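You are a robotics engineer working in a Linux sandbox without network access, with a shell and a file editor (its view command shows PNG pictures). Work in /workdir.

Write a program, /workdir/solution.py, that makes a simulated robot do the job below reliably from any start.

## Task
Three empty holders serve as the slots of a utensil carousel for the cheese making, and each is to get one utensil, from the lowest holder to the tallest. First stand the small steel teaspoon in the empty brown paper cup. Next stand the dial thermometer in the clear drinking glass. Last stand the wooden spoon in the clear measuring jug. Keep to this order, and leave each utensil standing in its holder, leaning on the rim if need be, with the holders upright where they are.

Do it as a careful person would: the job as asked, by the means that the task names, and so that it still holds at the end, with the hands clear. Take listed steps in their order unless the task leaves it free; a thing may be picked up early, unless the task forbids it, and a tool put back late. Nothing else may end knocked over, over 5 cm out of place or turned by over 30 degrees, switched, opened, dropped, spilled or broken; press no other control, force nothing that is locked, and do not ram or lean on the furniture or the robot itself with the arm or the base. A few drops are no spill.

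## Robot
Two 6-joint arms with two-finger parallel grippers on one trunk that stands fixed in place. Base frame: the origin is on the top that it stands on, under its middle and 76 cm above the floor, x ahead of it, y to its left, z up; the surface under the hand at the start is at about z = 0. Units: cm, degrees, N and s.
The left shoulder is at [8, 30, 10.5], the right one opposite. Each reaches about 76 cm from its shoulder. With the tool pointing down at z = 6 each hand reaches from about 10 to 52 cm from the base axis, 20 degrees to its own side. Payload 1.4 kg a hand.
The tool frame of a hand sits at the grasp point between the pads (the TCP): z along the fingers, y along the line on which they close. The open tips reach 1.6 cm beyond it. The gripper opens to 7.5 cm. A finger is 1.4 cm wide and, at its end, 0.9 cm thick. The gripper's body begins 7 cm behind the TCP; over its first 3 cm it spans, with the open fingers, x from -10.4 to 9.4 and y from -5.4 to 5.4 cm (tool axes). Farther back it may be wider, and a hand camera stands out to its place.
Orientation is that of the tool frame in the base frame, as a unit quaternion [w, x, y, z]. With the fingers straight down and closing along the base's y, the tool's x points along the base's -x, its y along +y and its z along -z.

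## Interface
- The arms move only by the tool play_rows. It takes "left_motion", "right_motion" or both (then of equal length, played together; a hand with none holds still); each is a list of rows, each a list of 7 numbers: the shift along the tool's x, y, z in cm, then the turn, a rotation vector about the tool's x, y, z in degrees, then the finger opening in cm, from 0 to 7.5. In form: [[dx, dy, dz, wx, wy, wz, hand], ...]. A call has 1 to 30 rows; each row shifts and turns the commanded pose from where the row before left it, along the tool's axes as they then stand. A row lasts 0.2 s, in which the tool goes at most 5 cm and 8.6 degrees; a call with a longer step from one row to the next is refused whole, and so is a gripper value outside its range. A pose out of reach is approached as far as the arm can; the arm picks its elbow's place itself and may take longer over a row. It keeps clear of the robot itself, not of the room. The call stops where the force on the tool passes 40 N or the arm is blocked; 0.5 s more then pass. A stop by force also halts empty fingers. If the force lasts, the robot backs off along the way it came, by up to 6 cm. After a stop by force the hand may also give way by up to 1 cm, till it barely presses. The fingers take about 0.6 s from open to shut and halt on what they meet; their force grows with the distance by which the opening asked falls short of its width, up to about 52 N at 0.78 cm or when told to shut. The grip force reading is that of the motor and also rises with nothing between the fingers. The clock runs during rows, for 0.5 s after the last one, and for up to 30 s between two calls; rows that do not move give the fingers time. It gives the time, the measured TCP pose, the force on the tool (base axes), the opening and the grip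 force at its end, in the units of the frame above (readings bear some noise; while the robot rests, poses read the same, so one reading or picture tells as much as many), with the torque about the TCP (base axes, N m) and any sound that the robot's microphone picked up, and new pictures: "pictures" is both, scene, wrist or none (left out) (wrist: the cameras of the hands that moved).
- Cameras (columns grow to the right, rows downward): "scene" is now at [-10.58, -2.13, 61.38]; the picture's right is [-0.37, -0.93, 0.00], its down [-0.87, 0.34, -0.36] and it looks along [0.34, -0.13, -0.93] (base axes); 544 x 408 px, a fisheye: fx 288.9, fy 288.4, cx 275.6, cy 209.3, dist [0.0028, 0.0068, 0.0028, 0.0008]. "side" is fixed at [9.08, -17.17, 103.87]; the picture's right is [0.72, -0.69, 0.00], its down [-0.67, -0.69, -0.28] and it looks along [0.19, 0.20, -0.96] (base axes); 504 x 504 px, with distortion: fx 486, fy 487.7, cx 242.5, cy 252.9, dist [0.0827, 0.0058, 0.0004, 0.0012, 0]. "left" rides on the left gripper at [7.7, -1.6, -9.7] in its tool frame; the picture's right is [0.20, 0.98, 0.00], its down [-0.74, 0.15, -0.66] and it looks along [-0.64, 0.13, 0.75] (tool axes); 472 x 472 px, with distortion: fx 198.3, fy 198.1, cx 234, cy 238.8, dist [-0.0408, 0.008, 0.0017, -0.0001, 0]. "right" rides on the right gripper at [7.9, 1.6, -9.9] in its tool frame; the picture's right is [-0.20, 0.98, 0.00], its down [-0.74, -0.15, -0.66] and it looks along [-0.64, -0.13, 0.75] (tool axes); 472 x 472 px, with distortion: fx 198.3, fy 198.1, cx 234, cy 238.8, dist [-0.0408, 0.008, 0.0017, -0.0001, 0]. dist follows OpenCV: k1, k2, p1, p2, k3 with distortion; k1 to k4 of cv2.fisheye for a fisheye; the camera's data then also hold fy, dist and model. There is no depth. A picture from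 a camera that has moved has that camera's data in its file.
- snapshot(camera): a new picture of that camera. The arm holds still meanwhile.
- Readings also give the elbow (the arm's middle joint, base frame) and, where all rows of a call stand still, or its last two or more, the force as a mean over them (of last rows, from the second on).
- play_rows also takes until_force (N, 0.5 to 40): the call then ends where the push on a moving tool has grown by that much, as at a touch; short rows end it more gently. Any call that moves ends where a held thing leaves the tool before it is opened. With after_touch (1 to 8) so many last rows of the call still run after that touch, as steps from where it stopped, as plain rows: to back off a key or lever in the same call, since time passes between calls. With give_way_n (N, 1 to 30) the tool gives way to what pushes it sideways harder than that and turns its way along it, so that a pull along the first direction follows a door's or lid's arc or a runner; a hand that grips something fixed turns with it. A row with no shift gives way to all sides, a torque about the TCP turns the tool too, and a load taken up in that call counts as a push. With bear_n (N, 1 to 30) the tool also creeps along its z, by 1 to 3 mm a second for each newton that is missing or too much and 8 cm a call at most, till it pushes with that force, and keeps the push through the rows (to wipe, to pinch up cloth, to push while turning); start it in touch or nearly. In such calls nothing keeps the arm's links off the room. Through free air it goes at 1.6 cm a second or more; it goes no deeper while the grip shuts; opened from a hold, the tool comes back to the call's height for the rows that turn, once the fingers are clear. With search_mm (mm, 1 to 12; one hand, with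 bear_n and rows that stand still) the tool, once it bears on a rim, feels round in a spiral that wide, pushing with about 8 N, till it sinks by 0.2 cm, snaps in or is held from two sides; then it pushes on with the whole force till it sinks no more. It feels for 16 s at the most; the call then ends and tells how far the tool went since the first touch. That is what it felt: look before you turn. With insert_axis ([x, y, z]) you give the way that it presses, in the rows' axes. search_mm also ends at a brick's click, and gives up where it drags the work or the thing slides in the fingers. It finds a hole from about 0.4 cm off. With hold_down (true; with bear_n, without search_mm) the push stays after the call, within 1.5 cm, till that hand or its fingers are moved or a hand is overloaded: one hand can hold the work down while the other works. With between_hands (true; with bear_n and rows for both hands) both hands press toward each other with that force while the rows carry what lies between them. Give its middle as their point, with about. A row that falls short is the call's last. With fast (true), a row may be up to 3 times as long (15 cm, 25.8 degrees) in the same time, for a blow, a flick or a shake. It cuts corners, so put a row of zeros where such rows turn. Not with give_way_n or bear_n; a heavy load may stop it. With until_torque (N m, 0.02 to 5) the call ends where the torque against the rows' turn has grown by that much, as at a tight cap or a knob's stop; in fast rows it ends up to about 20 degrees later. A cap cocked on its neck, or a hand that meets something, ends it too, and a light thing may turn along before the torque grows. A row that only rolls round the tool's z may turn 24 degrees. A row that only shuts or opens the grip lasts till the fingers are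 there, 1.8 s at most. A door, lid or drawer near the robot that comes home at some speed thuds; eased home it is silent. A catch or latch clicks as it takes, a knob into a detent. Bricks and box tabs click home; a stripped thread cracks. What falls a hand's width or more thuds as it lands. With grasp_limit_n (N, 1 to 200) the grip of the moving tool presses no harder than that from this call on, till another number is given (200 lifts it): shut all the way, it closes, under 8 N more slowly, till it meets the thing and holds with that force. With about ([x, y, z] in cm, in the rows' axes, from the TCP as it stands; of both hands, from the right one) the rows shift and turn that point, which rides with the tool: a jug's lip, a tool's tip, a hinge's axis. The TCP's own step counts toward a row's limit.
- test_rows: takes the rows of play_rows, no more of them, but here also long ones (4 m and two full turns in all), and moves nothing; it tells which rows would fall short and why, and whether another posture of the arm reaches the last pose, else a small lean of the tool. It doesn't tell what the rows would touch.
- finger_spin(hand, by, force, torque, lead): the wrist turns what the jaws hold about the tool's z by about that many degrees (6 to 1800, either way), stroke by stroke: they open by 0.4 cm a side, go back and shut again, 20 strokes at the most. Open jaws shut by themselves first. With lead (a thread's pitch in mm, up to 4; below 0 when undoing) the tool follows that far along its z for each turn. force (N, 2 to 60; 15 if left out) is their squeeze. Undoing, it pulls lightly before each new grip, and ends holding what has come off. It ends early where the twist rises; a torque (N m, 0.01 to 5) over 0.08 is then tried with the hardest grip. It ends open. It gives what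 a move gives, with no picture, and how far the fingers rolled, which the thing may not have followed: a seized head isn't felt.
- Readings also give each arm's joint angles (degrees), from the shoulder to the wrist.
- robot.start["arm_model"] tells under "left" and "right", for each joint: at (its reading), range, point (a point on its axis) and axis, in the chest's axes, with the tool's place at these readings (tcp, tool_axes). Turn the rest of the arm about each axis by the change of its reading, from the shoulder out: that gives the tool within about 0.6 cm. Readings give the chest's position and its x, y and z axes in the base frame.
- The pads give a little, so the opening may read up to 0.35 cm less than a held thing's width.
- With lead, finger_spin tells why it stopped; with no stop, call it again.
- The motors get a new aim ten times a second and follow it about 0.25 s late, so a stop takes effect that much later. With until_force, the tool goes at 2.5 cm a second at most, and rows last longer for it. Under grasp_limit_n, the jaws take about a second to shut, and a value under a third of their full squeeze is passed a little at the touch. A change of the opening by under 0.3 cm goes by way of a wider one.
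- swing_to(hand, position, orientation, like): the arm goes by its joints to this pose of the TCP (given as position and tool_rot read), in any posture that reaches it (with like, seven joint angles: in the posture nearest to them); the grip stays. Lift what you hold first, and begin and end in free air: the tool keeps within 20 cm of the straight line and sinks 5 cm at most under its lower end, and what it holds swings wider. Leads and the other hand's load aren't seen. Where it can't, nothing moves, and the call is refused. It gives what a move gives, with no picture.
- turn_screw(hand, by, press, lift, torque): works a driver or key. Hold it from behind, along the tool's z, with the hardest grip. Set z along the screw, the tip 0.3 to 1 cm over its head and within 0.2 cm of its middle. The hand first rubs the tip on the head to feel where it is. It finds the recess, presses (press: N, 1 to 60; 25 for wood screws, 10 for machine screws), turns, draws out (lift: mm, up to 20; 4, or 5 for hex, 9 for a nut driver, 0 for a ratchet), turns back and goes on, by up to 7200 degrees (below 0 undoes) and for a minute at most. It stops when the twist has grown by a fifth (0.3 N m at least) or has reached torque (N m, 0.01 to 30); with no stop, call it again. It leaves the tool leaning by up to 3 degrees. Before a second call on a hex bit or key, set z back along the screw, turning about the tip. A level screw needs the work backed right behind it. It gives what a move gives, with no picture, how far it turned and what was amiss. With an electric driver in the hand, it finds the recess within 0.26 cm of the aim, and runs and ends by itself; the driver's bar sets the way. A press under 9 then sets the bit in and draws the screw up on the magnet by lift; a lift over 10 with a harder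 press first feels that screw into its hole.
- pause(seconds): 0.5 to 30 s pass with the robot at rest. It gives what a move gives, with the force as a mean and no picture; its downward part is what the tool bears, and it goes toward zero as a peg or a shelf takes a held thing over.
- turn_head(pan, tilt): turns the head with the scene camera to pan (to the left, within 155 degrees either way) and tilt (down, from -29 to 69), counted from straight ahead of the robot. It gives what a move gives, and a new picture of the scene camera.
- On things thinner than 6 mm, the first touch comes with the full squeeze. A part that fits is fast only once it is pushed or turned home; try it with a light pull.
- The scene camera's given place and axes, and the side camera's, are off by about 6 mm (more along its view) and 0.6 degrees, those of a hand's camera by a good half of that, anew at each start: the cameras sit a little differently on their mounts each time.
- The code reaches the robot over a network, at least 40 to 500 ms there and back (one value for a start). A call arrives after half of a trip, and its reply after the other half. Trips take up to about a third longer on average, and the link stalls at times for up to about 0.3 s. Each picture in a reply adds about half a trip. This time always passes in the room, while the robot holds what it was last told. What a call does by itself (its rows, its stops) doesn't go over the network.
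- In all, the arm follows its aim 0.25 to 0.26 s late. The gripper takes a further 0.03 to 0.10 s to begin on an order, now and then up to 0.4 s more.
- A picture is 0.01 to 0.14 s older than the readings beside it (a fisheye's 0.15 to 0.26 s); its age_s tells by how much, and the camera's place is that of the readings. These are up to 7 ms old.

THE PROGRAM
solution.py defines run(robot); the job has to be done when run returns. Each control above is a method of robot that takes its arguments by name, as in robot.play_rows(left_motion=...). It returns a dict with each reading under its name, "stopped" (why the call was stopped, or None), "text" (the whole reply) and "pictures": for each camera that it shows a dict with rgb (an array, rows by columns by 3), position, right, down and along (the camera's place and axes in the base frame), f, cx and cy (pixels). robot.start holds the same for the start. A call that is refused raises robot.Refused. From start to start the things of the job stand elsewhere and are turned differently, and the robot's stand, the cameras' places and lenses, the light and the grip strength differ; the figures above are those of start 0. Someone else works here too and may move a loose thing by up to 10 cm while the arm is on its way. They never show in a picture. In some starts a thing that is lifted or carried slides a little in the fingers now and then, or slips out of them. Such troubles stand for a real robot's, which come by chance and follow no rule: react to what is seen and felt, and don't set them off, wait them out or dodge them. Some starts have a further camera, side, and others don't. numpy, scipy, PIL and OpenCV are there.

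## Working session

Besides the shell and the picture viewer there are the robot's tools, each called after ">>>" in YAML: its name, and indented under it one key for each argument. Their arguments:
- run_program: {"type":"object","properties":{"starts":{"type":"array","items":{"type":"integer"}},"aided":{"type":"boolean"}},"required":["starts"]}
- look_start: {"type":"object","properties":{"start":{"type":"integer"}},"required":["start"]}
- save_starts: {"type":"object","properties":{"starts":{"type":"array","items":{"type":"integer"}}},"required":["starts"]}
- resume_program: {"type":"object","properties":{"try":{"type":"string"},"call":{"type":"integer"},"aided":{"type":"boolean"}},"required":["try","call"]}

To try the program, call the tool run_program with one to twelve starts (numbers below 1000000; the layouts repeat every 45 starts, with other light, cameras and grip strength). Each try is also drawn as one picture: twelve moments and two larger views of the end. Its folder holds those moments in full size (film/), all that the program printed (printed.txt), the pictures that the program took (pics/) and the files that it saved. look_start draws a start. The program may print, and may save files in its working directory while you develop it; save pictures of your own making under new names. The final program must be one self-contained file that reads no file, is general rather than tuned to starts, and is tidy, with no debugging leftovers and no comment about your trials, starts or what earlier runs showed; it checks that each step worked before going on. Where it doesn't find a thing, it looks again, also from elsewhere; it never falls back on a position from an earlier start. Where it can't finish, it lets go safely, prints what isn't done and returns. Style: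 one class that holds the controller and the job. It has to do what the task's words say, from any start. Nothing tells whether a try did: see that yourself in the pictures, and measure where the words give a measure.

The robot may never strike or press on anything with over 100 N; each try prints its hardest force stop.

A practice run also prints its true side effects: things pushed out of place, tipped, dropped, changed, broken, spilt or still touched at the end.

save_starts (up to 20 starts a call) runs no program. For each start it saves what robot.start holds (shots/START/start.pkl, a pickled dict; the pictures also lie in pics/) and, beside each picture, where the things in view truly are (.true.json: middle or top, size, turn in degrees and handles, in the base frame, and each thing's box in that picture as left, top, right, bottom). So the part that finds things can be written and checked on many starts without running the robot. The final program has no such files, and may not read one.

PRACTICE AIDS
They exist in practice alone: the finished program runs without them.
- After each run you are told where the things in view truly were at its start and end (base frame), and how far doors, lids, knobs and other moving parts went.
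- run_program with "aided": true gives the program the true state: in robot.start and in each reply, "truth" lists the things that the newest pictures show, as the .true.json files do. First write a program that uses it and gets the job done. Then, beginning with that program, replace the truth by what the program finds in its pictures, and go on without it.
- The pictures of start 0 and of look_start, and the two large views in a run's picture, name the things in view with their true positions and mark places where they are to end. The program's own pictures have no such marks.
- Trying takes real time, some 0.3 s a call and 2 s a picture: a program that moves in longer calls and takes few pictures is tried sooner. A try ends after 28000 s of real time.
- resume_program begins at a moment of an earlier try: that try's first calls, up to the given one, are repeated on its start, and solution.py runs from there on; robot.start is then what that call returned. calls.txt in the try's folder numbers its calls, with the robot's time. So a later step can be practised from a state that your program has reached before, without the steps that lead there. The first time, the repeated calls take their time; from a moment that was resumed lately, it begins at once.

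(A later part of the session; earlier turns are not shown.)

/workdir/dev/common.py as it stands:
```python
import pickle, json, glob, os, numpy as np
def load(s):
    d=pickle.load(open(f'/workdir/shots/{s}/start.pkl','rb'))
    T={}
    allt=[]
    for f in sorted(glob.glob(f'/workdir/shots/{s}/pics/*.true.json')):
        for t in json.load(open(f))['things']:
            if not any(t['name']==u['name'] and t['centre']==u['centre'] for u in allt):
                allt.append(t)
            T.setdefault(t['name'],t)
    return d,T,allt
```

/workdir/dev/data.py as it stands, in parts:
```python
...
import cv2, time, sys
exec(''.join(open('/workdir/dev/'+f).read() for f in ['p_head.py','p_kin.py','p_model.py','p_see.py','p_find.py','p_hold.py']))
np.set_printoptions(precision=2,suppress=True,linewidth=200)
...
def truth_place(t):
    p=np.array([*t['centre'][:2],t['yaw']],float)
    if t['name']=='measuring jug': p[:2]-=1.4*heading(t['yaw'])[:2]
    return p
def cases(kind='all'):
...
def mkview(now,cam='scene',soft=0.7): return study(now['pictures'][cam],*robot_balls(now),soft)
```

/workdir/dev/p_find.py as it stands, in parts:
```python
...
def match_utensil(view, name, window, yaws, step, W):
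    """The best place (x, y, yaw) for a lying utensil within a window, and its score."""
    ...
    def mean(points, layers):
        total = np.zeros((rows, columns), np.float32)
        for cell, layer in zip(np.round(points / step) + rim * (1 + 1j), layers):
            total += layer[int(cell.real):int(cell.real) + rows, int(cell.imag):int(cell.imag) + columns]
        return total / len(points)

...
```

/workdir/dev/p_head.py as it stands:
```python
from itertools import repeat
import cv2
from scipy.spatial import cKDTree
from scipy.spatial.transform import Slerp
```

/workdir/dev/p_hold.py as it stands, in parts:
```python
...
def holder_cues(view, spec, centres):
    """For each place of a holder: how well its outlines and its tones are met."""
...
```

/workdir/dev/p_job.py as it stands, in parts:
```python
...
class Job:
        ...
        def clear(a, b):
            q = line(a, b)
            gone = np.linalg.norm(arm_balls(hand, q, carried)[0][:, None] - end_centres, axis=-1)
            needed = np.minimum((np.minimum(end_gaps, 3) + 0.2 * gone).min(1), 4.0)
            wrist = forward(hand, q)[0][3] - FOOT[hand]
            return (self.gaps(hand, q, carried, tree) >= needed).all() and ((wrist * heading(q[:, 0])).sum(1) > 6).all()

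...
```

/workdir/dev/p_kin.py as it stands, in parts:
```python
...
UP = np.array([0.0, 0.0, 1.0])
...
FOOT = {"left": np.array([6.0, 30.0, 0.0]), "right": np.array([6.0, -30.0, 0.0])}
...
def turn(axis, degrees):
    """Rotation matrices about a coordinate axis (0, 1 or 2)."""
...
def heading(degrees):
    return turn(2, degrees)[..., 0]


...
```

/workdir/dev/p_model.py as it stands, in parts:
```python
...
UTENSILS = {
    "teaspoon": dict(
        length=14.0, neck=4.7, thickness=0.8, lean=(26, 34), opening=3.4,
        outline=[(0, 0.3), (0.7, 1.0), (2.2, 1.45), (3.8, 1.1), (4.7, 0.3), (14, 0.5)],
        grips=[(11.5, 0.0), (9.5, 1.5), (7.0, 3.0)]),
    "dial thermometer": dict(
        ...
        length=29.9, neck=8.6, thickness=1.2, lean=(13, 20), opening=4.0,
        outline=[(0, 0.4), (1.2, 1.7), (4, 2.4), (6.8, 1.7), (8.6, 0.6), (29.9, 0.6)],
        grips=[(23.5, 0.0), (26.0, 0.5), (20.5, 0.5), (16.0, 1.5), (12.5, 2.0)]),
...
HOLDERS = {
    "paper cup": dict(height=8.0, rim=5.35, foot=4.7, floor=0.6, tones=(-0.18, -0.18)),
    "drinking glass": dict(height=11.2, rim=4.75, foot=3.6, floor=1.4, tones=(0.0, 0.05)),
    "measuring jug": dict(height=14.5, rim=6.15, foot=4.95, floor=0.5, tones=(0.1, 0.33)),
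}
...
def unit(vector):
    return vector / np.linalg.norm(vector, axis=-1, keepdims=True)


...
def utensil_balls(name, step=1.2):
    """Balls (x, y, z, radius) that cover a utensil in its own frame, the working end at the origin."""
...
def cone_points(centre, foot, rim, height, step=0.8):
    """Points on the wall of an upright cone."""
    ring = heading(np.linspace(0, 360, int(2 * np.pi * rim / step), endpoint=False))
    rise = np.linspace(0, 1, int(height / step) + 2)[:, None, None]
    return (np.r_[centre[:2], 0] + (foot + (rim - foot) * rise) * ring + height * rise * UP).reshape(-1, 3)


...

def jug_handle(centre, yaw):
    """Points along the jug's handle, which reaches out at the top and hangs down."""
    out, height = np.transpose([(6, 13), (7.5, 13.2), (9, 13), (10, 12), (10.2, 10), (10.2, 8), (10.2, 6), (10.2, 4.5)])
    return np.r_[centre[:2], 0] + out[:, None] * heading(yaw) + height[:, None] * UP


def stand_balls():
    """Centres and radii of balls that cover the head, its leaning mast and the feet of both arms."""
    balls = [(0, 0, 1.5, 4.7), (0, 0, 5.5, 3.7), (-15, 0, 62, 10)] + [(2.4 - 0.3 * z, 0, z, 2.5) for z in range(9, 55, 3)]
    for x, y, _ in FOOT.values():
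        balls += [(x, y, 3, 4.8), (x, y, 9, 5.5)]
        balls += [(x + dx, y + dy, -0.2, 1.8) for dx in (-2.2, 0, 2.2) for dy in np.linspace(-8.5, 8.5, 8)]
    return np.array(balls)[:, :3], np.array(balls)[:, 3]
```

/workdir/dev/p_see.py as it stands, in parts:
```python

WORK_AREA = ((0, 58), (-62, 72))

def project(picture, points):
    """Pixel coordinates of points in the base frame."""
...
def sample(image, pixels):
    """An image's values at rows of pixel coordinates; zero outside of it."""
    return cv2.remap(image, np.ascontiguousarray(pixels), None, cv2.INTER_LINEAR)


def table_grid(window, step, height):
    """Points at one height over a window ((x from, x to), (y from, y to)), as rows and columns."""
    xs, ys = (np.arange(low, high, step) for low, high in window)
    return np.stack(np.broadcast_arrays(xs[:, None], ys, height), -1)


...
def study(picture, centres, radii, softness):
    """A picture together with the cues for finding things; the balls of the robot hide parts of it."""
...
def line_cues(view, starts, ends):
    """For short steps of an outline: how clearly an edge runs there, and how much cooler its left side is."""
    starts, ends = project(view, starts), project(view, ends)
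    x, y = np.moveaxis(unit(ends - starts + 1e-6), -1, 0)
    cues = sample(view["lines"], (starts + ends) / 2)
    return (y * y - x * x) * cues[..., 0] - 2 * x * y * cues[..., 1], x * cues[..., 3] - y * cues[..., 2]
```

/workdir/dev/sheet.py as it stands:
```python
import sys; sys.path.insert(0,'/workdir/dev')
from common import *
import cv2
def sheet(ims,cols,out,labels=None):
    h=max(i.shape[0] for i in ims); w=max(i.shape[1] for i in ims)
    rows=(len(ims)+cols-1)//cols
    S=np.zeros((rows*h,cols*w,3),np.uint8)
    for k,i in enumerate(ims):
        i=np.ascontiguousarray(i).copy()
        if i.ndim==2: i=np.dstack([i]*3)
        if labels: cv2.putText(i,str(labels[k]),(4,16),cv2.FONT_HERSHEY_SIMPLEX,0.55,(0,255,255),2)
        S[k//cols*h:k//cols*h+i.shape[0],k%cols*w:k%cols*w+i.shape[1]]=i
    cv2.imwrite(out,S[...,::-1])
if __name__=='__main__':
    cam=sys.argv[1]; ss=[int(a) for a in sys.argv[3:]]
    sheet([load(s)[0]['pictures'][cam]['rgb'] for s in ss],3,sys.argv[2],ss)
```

View /workdir/view/a.png

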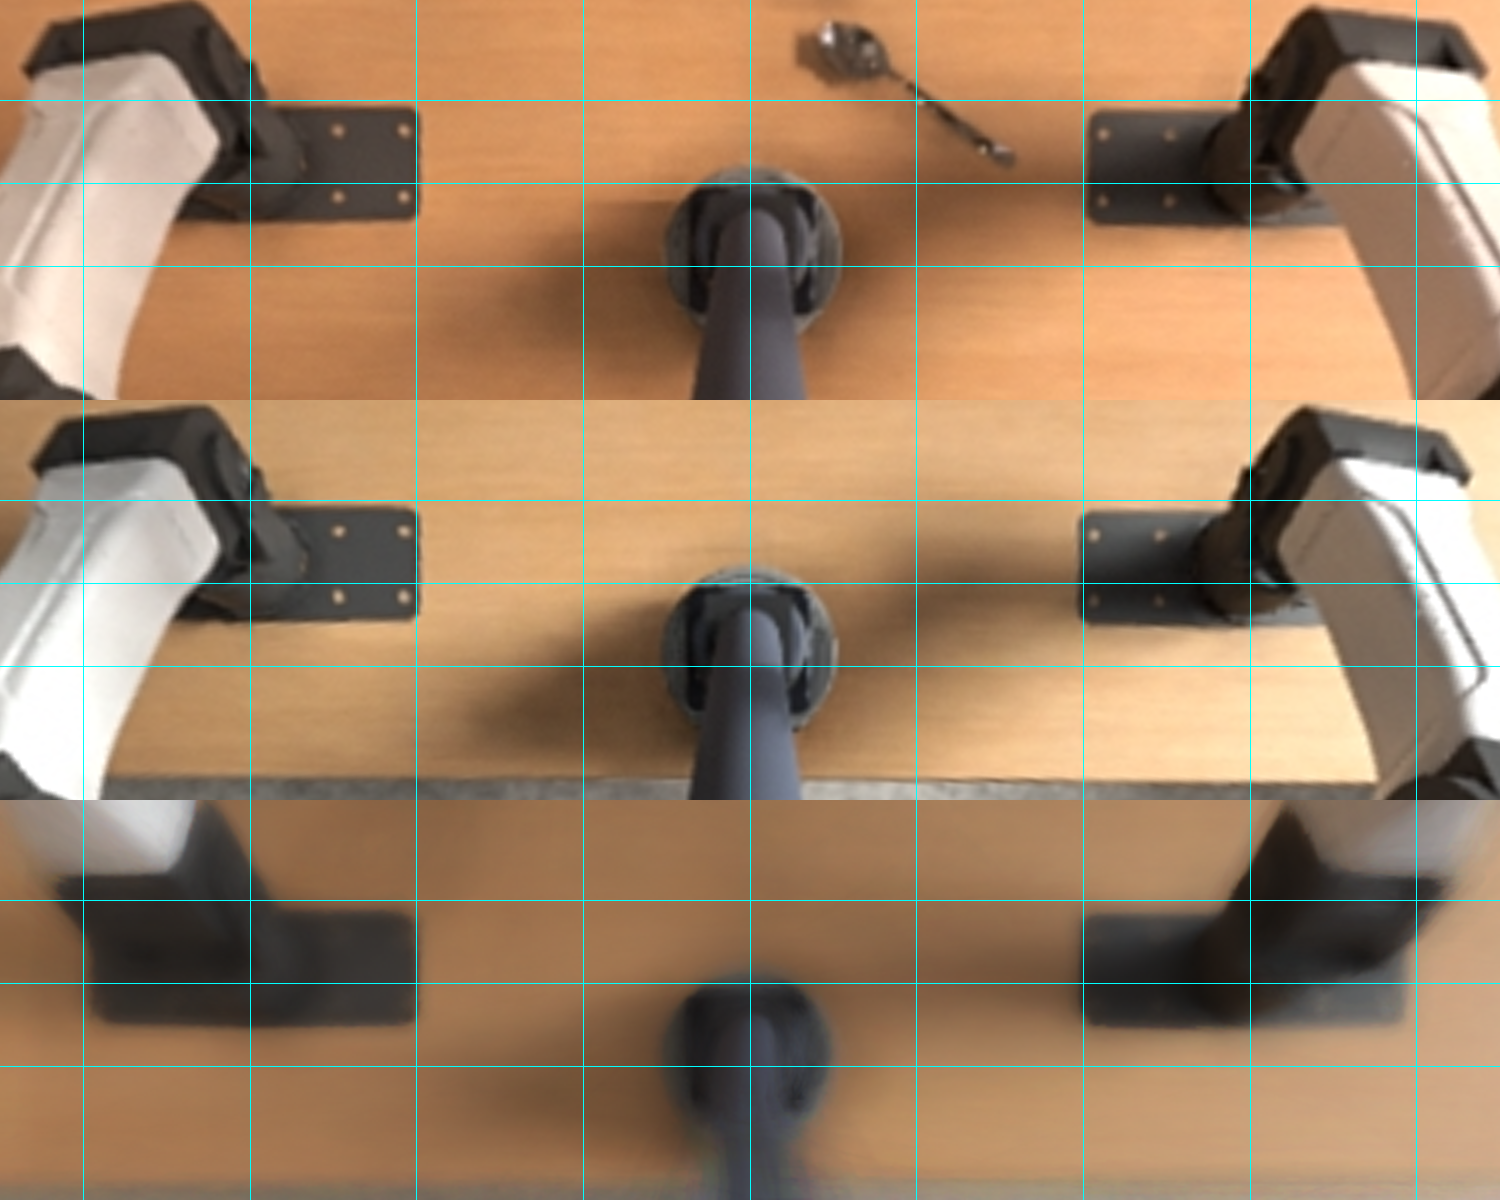

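```bash
cd /workdir/dev; cat > p_cal.py <<'E'


def remounted(picture, error):
    """A picture whose camera is shifted (cm) and turned (degrees) about its own axes."""
    axes = np.array([picture["right"], picture["down"], picture["along"]], float)
    right, down, along = Rotation.from_rotvec(error[3:], degrees=True).as_matrix().T @ axes
    return dict(picture, position=picture["position"] + error[:3] @ axes, right=right, down=down, along=along)


def mount_error(view):
    """How the head's camera sits on its mount, told from the inner ends of the plates under the arms."""
    marks, pixels = [], []
    shifts = table_grid(((-3.5, 3.5), (-3.5, 3.5)), 0.08, 0.0).reshape(-1, 1, 3)
    for foot in FOOT.values():
        inward = -np.sign(foot[1])
        corners = np.array([(3.4, 5.5), (3.4, 9.4), (2.8, 10), (-2.8, 10), (-3.4, 9.4), (-3.4, 5.5)]) * inward
        outline = foot + 0.5 * UP + np.pad(np.linspace(corners[:-1], corners[1:], 4, axis=1), ((0, 0), (0, 0), (0, 1)))
        fit = np.sum(line_cues(view, shifts + outline[:, :-1].reshape(-1, 3), shifts + outline[:, 1:].reshape(-1, 3)), 0).mean(1)
        print_fit.append(fit.max())
        if fit.max() > 1.2:
            marks.append(outline[2].mean(0))
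            pixels.append(project(view, marks[-1] + shifts[np.argmax(fit), 0]))

    def misfit(error):
        return np.r_[[(project(remounted(view, error), mark) - pixel) / 0.3 for mark, pixel in zip(marks, pixels)] and
                     np.ravel([(project(remounted(view, error), mark) - pixel) / 0.3 for mark, pixel in zip(marks, pixels)]), error / SIG]

    return least_squares(misfit, np.full(6, 0.1), diff_step=0.1).x
print_fit=[]
SIG=np.array([0.3,0.3,0.5,0.35,0.35,0.35])
E
sed -i '1i from scipy.optimize import least_squares' p_head.py
sed -i "s/'p_hold.py'\]/'p_hold.py','p_cal.py']/" data.py
cat > t12.py <<'E'
from data import *
import data
HW=pickle.load(open('HW.pkl','rb')); WW=pickle.load(open('W.pkl','rb'))
def detect(v,T):
    E={}
    for name,sp in HOLDERS.items():
        if name not in T: continue
        tp=truth_place(T[name])
        if sample(v['shown'],project(v,cone_points(tp,sp['foot'],sp['rim'],sp['height'],2)[None])).mean()<0.9: continue
        G=table_grid(((tp[0]-4,tp[0]+4),(tp[1]-4,tp[1]+4)),0.15,0).reshape(-1,3); E[name]=np.r_[G[np.argmax(holder_cues(v,sp,G)@HW[name])][:2]-tp[:2],0]
    for name in UTENSILS:
        if name not in T: continue
        tp=truth_place(T[name]); L=UTENSILS[name]['length']
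        if sample(v['shown'],project(v,(np.r_[tp[:2],0.5]+np.linspace(-L/2,L/2,20)[:,None]*heading(tp[2]))[None])).mean()<0.95: continue
        B,Y,xs,ys=match_utensil(v,name,((tp[0]-3.5,tp[0]+3.5),(tp[1]-3.5,tp[1]+3.5)),tp[2]+np.arange(-7,7.1,1),0.15,WW[name]); i=np.unravel_index(B.argmax(),B.shape)
        E[name]=np.array([xs[i[0]],ys[i[1]],Y[i]])-tp
    return E
R=[]
for n,d,T in cases():
    raw=study(d['pictures']['scene'],np.zeros((0,3)),np.zeros(0),0.7); data.print_fit.clear(); e=mount_error(raw); pf=list(data.print_fit)
    if n[0]=='0': print(n,e,np.array(pf))
    if min(pf)<1.2: continue
    v=mkview(d); R.append((n,e,detect(v,T),detect(remounted(v,e),T)))
pickle.dump(R,open('t12.pkl','wb'))
print(len(R),np.std([r[1] for r in R],0),np.mean([r[1] for r in R],0))
for name in list(HOLDERS)+list(UTENSILS):
    for k in (2,3):
        E=np.array([r[k][name] for r in R if name in r[k]]); print(name[:8],len(E),E.mean(0),E.std(0),abs(E-E.mean(0)).max(0),end=' | ' if k==2 else '\n')
E
python3 t12.py
```

```text
07_0.0 [-0.09  0.23  0.73 -0.17 -0.24 -0.21] [2.56 2.71]
07_3.0 [ 0.    0.04 -0.05 -0.07 -0.1  -0.27] [2.74 2.79]
08_0.0 [ 0.03  0.33  0.9  -0.25 -0.22 -0.17] [2.6  2.27]
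08_0.1 [-0.11  0.23  0.73 -0.17 -0.28 -0.19] [2.58 2.7 ]
08_0.2 [-0.11  0.22  0.75 -0.14 -0.25 -0.22] [2.61 2.74]
08_1.0 [ 0.36  0.14  0.14 -0.14  0.57 -0.02] [2.81 2.53]
08_1.1 [ 0.27  0.12  0.14 -0.14  0.45 -0.08] [2.87 2.97]
08_1.2 [ 0.28  0.12  0.1  -0.15  0.47 -0.09] [2.87 2.87]
08_4.0 [ 0.39  0.4   0.97 -0.28  0.43 -0.03] [2.76 2.19]
08_4.1 [ 0.24  0.35  1.01 -0.28  0.37 -0.15] [2.79 2.57]
08_4.2 [ 0.24  0.31  0.89 -0.25  0.43 -0.08] [2.75 2.62]
08_5.0 [ 0.2   0.06 -0.24 -0.15  0.32 -0.12] [2.83 2.68]
08_5.1 [ 0.11 -0.02 -0.56 -0.09  0.13 -0.16] [2.83 2.99]
08_5.2 [ 0.1  -0.03 -0.55 -0.07  0.09 -0.25] [2.87 2.95]
08_6.0 [ 0.15  0.03  0.58  0.09  0.08 -0.16] [2.78 2.26]
08_6.1 [ 0.08 -0.05  0.35  0.14  0.02 -0.32] [2.79 2.82]
08_6.2 [ 0.08  0.01  0.57  0.11  0.02 -0.32] [2.82 2.84]
99 [0.17 0.18 0.62 0.24 0.3  0.29] [ 0.05  0.05  0.11 -0.06  0.05 -0.06]
paper cu 99 [ 0.29 -0.02  0.  ] [0.62 0.55 0.  ] [2.31 1.43 0.  ] | paper cu 99 [ 0.18 -0.04  0.  ] [0.1  0.09 0.  ] [0.28 0.24 0.  ]
drinking 97 [ 0.59 -0.05  0.  ] [0.8  0.59 0.  ] [2.61 1.7  0.  ] | drinking 97 [ 0.43 -0.08  0.  ] [0.2  0.12 0.  ] [0.38 0.32 0.  ]
measurin 87 [0.47 0.23 0.  ] [0.73 0.64 0.  ] [2.28 1.38 0.  ] | measurin 89 [0.27 0.07 0.  ] [0.2  0.14 0.  ] [0.53 0.43 0.  ]
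teaspoon 84 [ 0.15  0.08 -0.02] [0.5  0.53 1.68] [2.35 1.48 3.02] | teaspoon 84 [0.1  0.04 0.  ] [0.13 0.11 1.66] [0.45 0.24 3.  ]
dial the 96 [ 0.24  0.12 -0.86] [0.67 0.6  1.11] [2.41 1.37 2.86] | dial the 96 [ 0.11  0.03 -0.77] [0.16 0.1  1.11] [0.46 0.23 2.77]
wooden s 89 [0.02 0.2  0.04] [0.81 0.64 1.78] [2.93 1.7  4.04] | wooden s 89 [ 0.    0.03 -0.03] [0.54 0.39 1.73] [1.45 0.98 4.03]
```

```bash
cd /workdir/dev; cat W.pkl >/dev/null; python3 - <<'E'
import pickle
print(pickle.load(open('W.pkl','rb')),pickle.load(open('HW.pkl','rb')))
E
cat > p_find.py <<'E'


def utensil_pattern(name):
    """Samples of a lying utensil as complex numbers round its middle, for its working end and its top end.

    Each part has points on the outline, the outline's direction there, points inside and points around.
    """
    spec = UTENSILS[name]
    along, half = np.transpose(spec["outline"])
    side = spec["length"] / 2 - along + 1j * half
    corners = np.r_[side, side[::-1].conj(), side[0]]
    run = np.r_[0, np.cumsum(np.abs(np.diff(corners)))]
    loop = np.interp(np.linspace(0, run[-1], 81), run, corners)
    outline, steps = (loop[1:] + loop[:-1]) / 2, np.diff(loop)
    balls = utensil_balls(name, spec["length"] / 16)
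    inside = spec["length"] / 2 + balls[:, 0] + 1j * balls[:, 1]
    ends = np.outer((-1, 1), spec["length"] / 2 + np.array([1.2, 1.6, 2.0])).ravel()
    around = np.r_[(outline - 1.4j * steps / np.abs(steps))[::2], ends]
    split = spec["length"] / 2 - spec["neck"]
    return [(outline[keep(outline.real, split)], np.degrees(np.angle(steps))[keep(outline.real, split)],
             inside[keep(inside.real, split)], around[keep(around.real, split)]) for keep in (np.greater, np.less)]


def match_utensil(view, name, window, yaws, step):
    """The score and the place (x, y, yaw) of the best match for a lying utensil within a window."""
    rim = int((UTENSILS[name]["length"] / 2 + 2.5) / step) + 1
    parts = []
    for (height, *weights), pattern in zip(UTENSIL_LOOKS[name], utensil_pattern(name)):
        grid = table_grid(np.add(window, [-rim * step, rim * step]), step, height)
        edge, cooler = np.moveaxis([line_cues(view, grid - d, grid + d) for d in 0.1 * heading(np.arange(12) * 15)], 1, 0)
        cool, yellow, light = np.moveaxis(sample(view["tones"], project(view, grid)), -1, 0)
        parts.append((np.concatenate([weights[0] * edge + side * weights[1] * cooler for side in (1, -1)]),
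                      weights[2] * yellow + weights[3] * light, weights[4] * np.clip(np.abs(cool) - 0.05, 0, 0.5), *pattern))
    grid = grid[rim:-rim, rim:-rim]

    def mean(points, layers):
        total = np.zeros(grid.shape[:2], np.float32)
        for cell, layer in zip(np.round(points / step) + rim * (1 + 1j), layers):
            total += layer[int(cell.real):, int(cell.imag):][:len(total), :total.shape[1]]
        return total / len(points)

    matches = []
    for yaw in yaws:
        spin = np.exp(1j * np.radians(yaw))
        total = sum(mean(outline * spin, (lines[k] for k in np.int32(np.round((angles + yaw) / 15)) % 24))
                    + mean(inside * spin, repeat(inner)) + mean(around * spin, repeat(outer))
                    for lines, inner, outer, outline, angles, inside, around in parts)
        matches.append((total.max(), *grid.reshape(-1, 3)[np.argmax(total), :2], yaw))
    score, *place = max(matches)
    return score, np.array(place)
E
cat > p_looks.py <<'E'
# For the working end and the top end of a lying utensil: the height at which its outline is seen, and the weights
# of an edge there, a cooler inside, a yellower inside, a lighter inside and foreign tones around. A good match gives 1.
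UTENSIL_LOOKS = {
    "teaspoon": [(0.8, 0.30, 0.14, -0.27, -0.10, -5.3), (0.8, 0.22, 0.16, -0.21, -0.46, -1.5)],
    "dial thermometer": [(0.8, 0.22, 0.60, -0.69, -0.34, -1.8), (0.8, 0.05, 0.25, -0.46, 0.0, -1.5)],
    "wooden spoon": [(0.8, 0.33, -0.31, 1.7, 0.66, -2.7), (0.8, 0.45, -0.19, 0.26, 0.12, -8.0)],
}
# For a holder: the weights of an edge and of a cooler inside at the far rim, the near rim, the sides and the foot,
# then those of the misfit of its tones in the mouth and on the wall.
HOLDER_LOOKS = {
    "paper cup": (0.16, -0.03, 0.24, -0.23, 0.12, 0.0, 0.16, -0.05, -0.45, -0.22),
    "drinking glass": (0.42, -0.05, 0.22, 0.26, 0.11, 0.16, 0.16, 0.25, -0.98, -1.19),
    "measuring jug": (0.16, 0.12, 0.15, -0.16, 0.17, 0.31, 0.13, 0.1, -0.51, -0.63),
}
E
sed -i "s/'p_see.py',/'p_looks.py','p_see.py',/" data.py
sed -i 's/outline = foot + 0.5 \* UP + /outline = foot + [0.0 - 0.1, 0, 0.5] + /' p_cal.py
cat > t13.py <<'E'
from data import *
from multiprocessing import Pool
cv2.setNumThreads(1)
ERR={r[0]:r[1] for r in pickle.load(open('t12.pkl','rb'))}
V=[(n,remounted(mkview(d),ERR[n]),T) for n,d,T in cases() if n in ERR][::2]
def ev(a):
    name,h0,h1=a; L=UTENSILS[name]['length']; k=UTENSIL_LOOKS[name]; UTENSIL_LOOKS[name]=[(h0,*k[0][1:]),(h1,*k[1][1:])]; E=[];S=[]
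    for n,v,T in V:
        if name not in T: continue
        tp=truth_place(T[name])
        if sample(v['shown'],project(v,(np.r_[tp[:2],0.5]+np.linspace(-L/2,L/2,20)[:,None]*heading(tp[2]))[None])).mean()<0.95: continue
        s,p=match_utensil(v,name,((tp[0]-2,tp[0]+2),(tp[1]-2,tp[1]+2)),tp[2]+np.arange(-6,6.1,1),0.2); e=p-tp; E.append([*(e[:2]@turn(2,tp[2])[:2,:2]),e[2],e[0]]); S.append(s)
    return f'{name[:4]} {h0} {h1} score {np.mean(S):.3f} along,across,yaw,x mean {np.mean(E,0)} sd {np.std(E,0)}'
with Pool(2) as p:
    for o in p.imap(ev,[('teaspoon',*h) for h in((1.2,0.8),(1.2,0.4),(0.8,0.4),(0.8,1.2))]+[('dial thermometer',*h) for h in((0.6,1.0),(0.6,1.3),(0.4,1.2))]+[('wooden spoon',*h) for h in((1.3,0.8),(1.3,0.4),(0.8,0.4),(0.8,0.8),(0.5,1.0))]): print(o)
E
export OMP_NUM_THREADS=1 OPENBLAS_NUM_THREADS=1; python3 t13.py
```

```text
{'teaspoon': [[0.31, 0.14, -0.25, -0.08, -5.78], [0.21, 0.17, -0.23, -0.48, -1.66]], 'dial thermometer': [[0.22, 0.6, -0.69, -0.34, -1.83], [0.04, 0.25, -0.46, 0.0, -1.48]], 'wooden spoon': [[0.33, -0.31, 1.7, 0.66, -2.69], [0.45, -0.19, 0.26, 0.12, -8.26]]} {'paper cup': [0.13, -0.03, 0.25, -0.24, 0.12, 0.01, 0.16, -0.06, -0.29, -0.24], 'drinking glass': [0.42, -0.05, 0.22, 0.26, 0.11, 0.16, 0.16, 0.25, -0.98, -1.19], 'measuring jug': [0.16, 0.12, 0.15, -0.16, 0.17, 0.31, 0.13, 0.1, -0.51, -0.63]}
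teas 1.2 0.8 score 1.014 along,across,yaw,x mean [-0.03  0.03 -0.05  0.01] sd [0.16 0.09 0.71 0.12]
teas 1.2 0.4 score 0.995 along,across,yaw,x mean [-0.01  0.01  0.1   0.04] sd [0.16 0.09 0.78 0.1 ]
teas 0.8 0.4 score 1.012 along,across,yaw,x mean [0.01 0.01 0.08 0.17] sd [0.16 0.14 0.76 0.1 ]
teas 0.8 1.2 score 1.021 along,across,yaw,x mean [-0.03  0.03 -0.1   0.04] sd [0.18 0.11 2.43 0.15]
dial 0.6 1.0 score 1.078 along,across,yaw,x mean [-0.03  0.09 -0.88  0.18] sd [0.11 0.2  0.33 0.14]
dial 0.6 1.3 score 1.048 along,across,yaw,x mean [ 0.01  0.05 -0.46  0.11] sd [0.09 0.18 0.73 0.15]
dial 0.4 1.2 score 1.034 along,across,yaw,x mean [-0.01  0.12 -0.15  0.27] sd [0.1  0.28 0.91 0.15]
wood 1.3 0.8 score 1.065 along,across,yaw,x mean [-0.17 -0.04  0.33 -0.18] sd [0.4  0.49 1.73 0.44]
wood 1.3 0.4 score 1.073 along,across,yaw,x mean [-0.17 -0.01  0.38 -0.13] sd [0.44 0.43 1.64 0.43]
wood 0.8 0.4 score 1.069 along,across,yaw,x mean [-0.09 -0.02  0.58  0.01] sd [0.35 0.44 1.64 0.41]
wood 0.8 0.8 score 1.059 along,across,yaw,x mean [-0.05 -0.05  0.58 -0.04] sd [0.4  0.46 1.5  0.48]
wood 0.5 1.0 score 1.037 along,across,yaw,x mean [-0.02 -0.07  0.53  0.06] sd [0.43 0.4  1.76 0.46]
```

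```bash
cd /workdir/dev; sed -i 's/\[(0.8, 0.30, 0.14, -0.27, -0.10, -5.3), (0.8,/[(1.2, 0.30, 0.14, -0.27, -0.10, -5.3), (0.8,/; s/\[(0.8, 0.22, 0.60, -0.69, -0.34, -1.8), (0.8,/[(0.7, 0.22, 0.60, -0.69, -0.34, -1.8), (1.15,/' p_looks.py
python3 - <<'E'
s=open('t13.py').read()
s=s.replace("name,h0,h1=a; L=UTENSILS[name]['length']; k=UTENSIL_LOOKS[name]; UTENSIL_LOOKS[name]=[(h0,*k[0][1:]),(h1,*k[1][1:])]","name='wooden spoon'; h0,h1,hw=a; L=UTENSILS[name]['length']; UTENSIL_LOOKS[name]=[h0,h1]; UTENSILS[name]['outline'][-2:]=[(8.6,hw),(29.9,hw)]")
s=s[:s.index('with Pool')]+'''H=(1.0,0.33,-0.31,1.7,0.66,-2.7)
with Pool(2) as p:
    for o in p.imap(ev,[(H,t,hw) for hw in (0.5,0.65) for t in((0.6,.45,-.19,.26,.12,-8),(0.6,.45,0,1.5,.3,-8),(0.6,.3,-.1,2.0,.6,-8),(0.6,.15,0,3,0,-8),(0.6,.15,0,3,.6,-8))]): print(o)
'''
open('t14.py','w').write(s)
E
export OMP_NUM_THREADS=1 OPENBLAS_NUM_THREADS=1; python3 t14.py | cut -c38-
```

```text
.7) (0.6, 0.45, -0.19, 0.26, 0.12, -8) score 1.141 along,across,yaw,x mean [-0.07 -0.18  0.18 -0.32] sd [0.52 0.41 1.29 0.33]
.7) (0.6, 0.45, 0, 1.5, 0.3, -8) score 1.249 along,across,yaw,x mean [-0.03  0.18 -0.33  0.12] sd [0.39 0.31 0.7  0.36]
.7) (0.6, 0.3, -0.1, 2.0, 0.6, -8) score 1.167 along,across,yaw,x mean [-0.08  0.09 -0.27  0.08] sd [0.44 0.34 0.85 0.41]
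.7) (0.6, 0.15, 0, 3, 0, -8) score 1.264 along,across,yaw,x mean [-0.05  0.   -0.04 -0.05] sd [0.43 0.33 0.87 0.37]
.7) (0.6, 0.15, 0, 3, 0.6, -8) score 1.204 along,across,yaw,x mean [-0.09  0.12 -0.11  0.16] sd [0.43 0.29 0.97 0.37]
.7) (0.6, 0.45, -0.19, 0.26, 0.12, -8) score 1.038 along,across,yaw,x mean [-0.16 -0.04  0.51 -0.05] sd [0.42 0.46 1.61 0.47]
.7) (0.6, 0.45, 0, 1.5, 0.3, -8) score 1.188 along,across,yaw,x mean [-0.13  0.23 -0.27  0.35] sd [0.49 0.37 0.9  0.35]
.7) (0.6, 0.3, -0.1, 2.0, 0.6, -8) score 1.136 along,across,yaw,x mean [-0.1   0.2  -0.2   0.22] sd [0.41 0.31 1.05 0.32]
.7) (0.6, 0.15, 0, 3, 0, -8) score 1.236 along,across,yaw,x mean [-0.03  0.04  0.   -0.02] sd [0.47 0.34 1.19 0.35]
.7) (0.6, 0.15, 0, 3, 0.6, -8) score 1.182 along,across,yaw,x mean [-0.11  0.17 -0.09  0.2 ] sd [0.52 0.32 1.07 0.39]
```

```bash
cd /workdir/dev; sed -i 's/"wooden spoon": \[(0.8.*/"wooden spoon": [(1.0, 0.26, -0.25, 1.35, 0.5, -2.2), (0.6, 0.36, 0.0, 1.2, 0.25, -6.4)],/' p_looks.py
sed -i 's/(8.6, 0.6), (29.9, 0.6)/(8.6, 0.5), (29.9, 0.5)/' p_model.py
python3 - <<'E'
s=open('p_model.py').read()
a=s.index('def jug_handle'); b=s.index('def stand_balls')
s=s[:a]+'''def jug_handle(place):
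    """Points along the jug's handle, which reaches out at the top and hangs down, and last its spout."""
    out, height = np.transpose([(7, 13), (8.3, 13), (9.2, 12), (9.3, 10.5), (9.3, 9), (9.3, 7.5), (9.3, 6), (9.3, 4.7), (-6.6, 13.7)])
    return place * [1, 1, 0] + out[:, None] * heading(place[2]) + height[:, None] * UP


'''+s[b:]
open('p_model.py','w').write(s)
s=open('p_hold.py').read()
s+='''

def match_holder(view, name, window, step):
    """The score and the place (x, y, 0) of the best match for a holder within a window."""
    grid = table_grid(window, step, 0.0)
    scores = np.array([holder_cues(view, HOLDERS[name], row) for row in grid]) @ HOLDER_LOOKS[name]
    return scores.max(), grid.reshape(-1, 3)[np.argmax(scores)]


def handle_yaw(view, place):
    """The direction in which the jug's handle shows as a pale bar."""
    yaws = np.arange(0, 360, 4.0)
    bars = np.array([jug_handle(place + yaw * UP)[2:-1] for yaw in yaws])
    aside = 1.3 * unit(np.cross(place - view["position"], UP))
    left, middle, right = (sample(view["tones"], project(view, bars + side * aside))[..., 0] for side in (-1, 0, 1))
    global last_handle
    last_handle = np.clip(middle - np.maximum(left, right), -0.1, 0.15).mean(1)
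    return yaws[np.argmax(np.clip(middle - np.maximum(left, right), -0.1, 0.15).mean(1))]


def around(place, reach):
    return [(value - reach, value + reach) for value in place[:2]]


def locate(view, name):
    """Search the whole work area for a thing: the score and the place of the best match."""
    if name in UTENSILS:
        _, place = match_utensil(view, name, WORK_AREA, np.arange(0, 360, 3.0), 0.35)
        return match_utensil(view, name, around(place, 1.0), place[2] + np.arange(-4, 4.1, 0.5), 0.12)
    _, place = match_holder(view, name, WORK_AREA, 0.4)
    score, place = match_holder(view, name, around(place, 0.6), 0.1)
    return score, place + (handle_yaw(view, place) if name == "measuring jug" else 0) * UP
'''
open('p_hold.py','w').write(s)
E
sed -i 's/WORK_AREA = ((0, 58), (-62, 72))/WORK_AREA = ((0, 64), (-62, 78))/' p_see.py
cat > ev2.py <<'E'
from data import *
import data
from multiprocessing import Pool
cv2.setNumThreads(1)
def one(c):
    n,d,T=c; e=mount_error(study(d['pictures']['scene'],np.zeros((0,3)),np.zeros(0),0.7)); v=remounted(mkview(d),e); out=[]
    for name in list(UTENSILS)+list(HOLDERS):
        if name not in T: continue
        tp=truth_place(T[name])
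        if name in UTENSILS: L=UTENSILS[name]['length']; P=np.r_[tp[:2],0.5]+np.linspace(-L/2,L/2,20)[:,None]*heading(tp[2])
        else: sp=HOLDERS[name]; P=cone_points(tp,sp['foot'],sp['rim'],sp['height'],2)
        vis=sample(v['shown'],project(v,P[None])).mean(); t0=time.time()
        s,p=locate(v,name); er=p-tp; er[2]=(er[2]+180)%360-180
        if name in HOLDERS and 'jug' not in name: er[2]=0
        out.append((n,name,vis,s,*er,data.last_handle.max() if 'jug' in name else 0,tp[2],time.time()-t0))
    return out
if __name__=='__main__':
    with Pool(2) as p: R=[r for o in p.imap(one,cases(sys.argv[1])) for r in o]
    pickle.dump(R,open('ev2.pkl','wb'))
    for name in list(UTENSILS)+list(HOLDERS):
        r=[x for x in R if x[1]==name]; A=np.array([x[2:] for x in r]); ok=(np.hypot(A[:,2],A[:,3])<2.5)&((abs(A[:,4])<8)|(name in HOLDERS)); g=A[:,0]>0.9
        print(name,len(r),'ok',ok.sum(),'scores',np.percentile(A[g&ok,1],[0,5,50]),'err',A[g&ok,2:5].mean(0),A[g&ok,2:5].std(0),'t %.1f'%A[:,-1].mean(),'wrong',[(x[0],round(float(x[2]),1),round(float(x[3]),2)) for x,o in zip(r,ok) if not o])
    print([(x[0],int(x[6]),int(x[8]),round(float(x[7]),2)) for x in R if 'jug' in x[1] and x[2]>0.8 and abs(x[6])>15]); print(np.percentile([x[7] for x in R if 'jug' in x[1] and x[2]>.8 and abs(x[6])<=15],[0,10,50]))
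E
export OMP_NUM_THREADS=1 OPENBLAS_NUM_THREADS=1; time python3 ev2.py all
```

```text
teaspoon 117 ok 111 scores [0.74 0.85 1.04] err [-0.12  0.07  0.18] [0.15 0.19 0.88] t 1.2 wrong [('s21', 0.8, 0.55), ('s23', 0.3, 0.62), ('s44', 0.4, 0.57), ('s66', 0.8, 0.6), ('s68', 0.4, 0.54), ('s89', 0.4, 0.5)]
dial thermometer 117 ok 113 scores [0.86 0.98 1.09] err [-0.03 -0.04 -0.25] [0.25 0.18 0.59] t 1.5 wrong [('s30', 0.4, 0.5), ('s31', 0.4, 0.56), ('s75', 0.5, 0.56), ('s76', 0.3, 0.58)]
wooden spoon 117 ok 116 scores [0.84 0.88 1.01] err [-0.01 -0.18 -0.34] [0.39 0.41 0.66] t 1.7 wrong [('s30', 0.5, 0.55)]
paper cup 117 ok 117 scores [0.82 0.96 1.1 ] err [ 0.06 -0.05  0.  ] [0.2  0.19 0.  ] t 0.9 wrong []
drinking glass 117 ok 114 scores [0.76 0.91 1.13] err [ 0.3  -0.09  0.  ] [0.38 0.21 0.  ] t 0.9 wrong [('s30', 0.3, 0.37), ('s75', 0.3, 0.44), ('s76', 0.1, 0.52)]
measuring jug 117 ok 109 scores [0.84 0.91 1.06] err [ 0.13  0.06 10.74] [ 0.33  0.2  51.5 ] t 0.9 wrong [('s26', 0.1, 0.3), ('s30', 0.4, 0.21), ('s31', 0.0, 0.21), ('s42', 0.0, 0.16), ('s71', 0.0, 0.23), ('s75', 0.4, 0.22), ('s76', 0.2, 0.28), ('s87', 0.0, 0.23)]
[('s8', -179, -1, 0.05), ('s12', 87, 89, 0.07), ('s18', 126, -154, 0.09), ('s23', 129, -157, 0.09), ('s28', 63, 1, 0.07), ('s33', 157, 175, 0.08), ('s36', 137, 83, 0.05), ('s38', -115, 91, 0.07), ('s44', 156, 176, 0.09), ('s51', 82, 90, 0.07), ('s53', -175, -1, 0.07), ('s57', -37, 89, 0.09), ('s68', -35, -157, 0.07), ('s70', 29, 99, 0.09), ('s72', -19, -73, 0.09), ('s73', -17, 1, 0.06), ('s78', 161, 175, 0.08), ('s81', 93, 83, 0.05), ('s83', 85, 91, 0.08), ('s88', -102, -90, 0.07), ('s89', 156, 176, 0.06), ('s96', 42, 90, 0.06), ('s98', -179, -1, 0.06)]
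[0.07 0.1  0.14]
real	7m10.732s
user	13m34.681s
sys	0m26.338s
```

```bash
cd /workdir/dev; cat > t15.py <<'E'
from data import *
from sheet import sheet
ims=[];lab=[]
for n in 's8 s12 s18 s28 s33 s36 s38 s44 s57 s68 s72 s78 s88 s89 s98'.split():
    d,T,A=load(int(n[1:])); e=mount_error(study(d['pictures']['scene'],np.zeros((0,3)),np.zeros(0),0.7)); v=remounted(mkview(d),e)
    c=truth_place(T['measuring jug']); m=project(v,[c[0],c[1],7]); Z=3; x0,y0=m-[50,45]; M=np.float32([[Z,0,-Z*x0],[0,Z,-Z*y0]])
    b=np.dstack([np.uint8(np.clip(cv2.warpAffine(v['tones'][...,0].copy(),M,(300,270),flags=cv2.INTER_CUBIC)*300+60,0,255))]*3)
    for p in (project(v,jug_handle(c))[[0,3,7,8]]-[x0,y0])*Z: cv2.circle(b,(int(p[0]),int(p[1])),2,(255,0,0),-1)
    ims.append(b); lab.append(f'{n} {c[2]:.0f}')
sheet(ims,5,'/workdir/view/a.png',lab)
E
python3 t15.py
```

```text
(no output)
```

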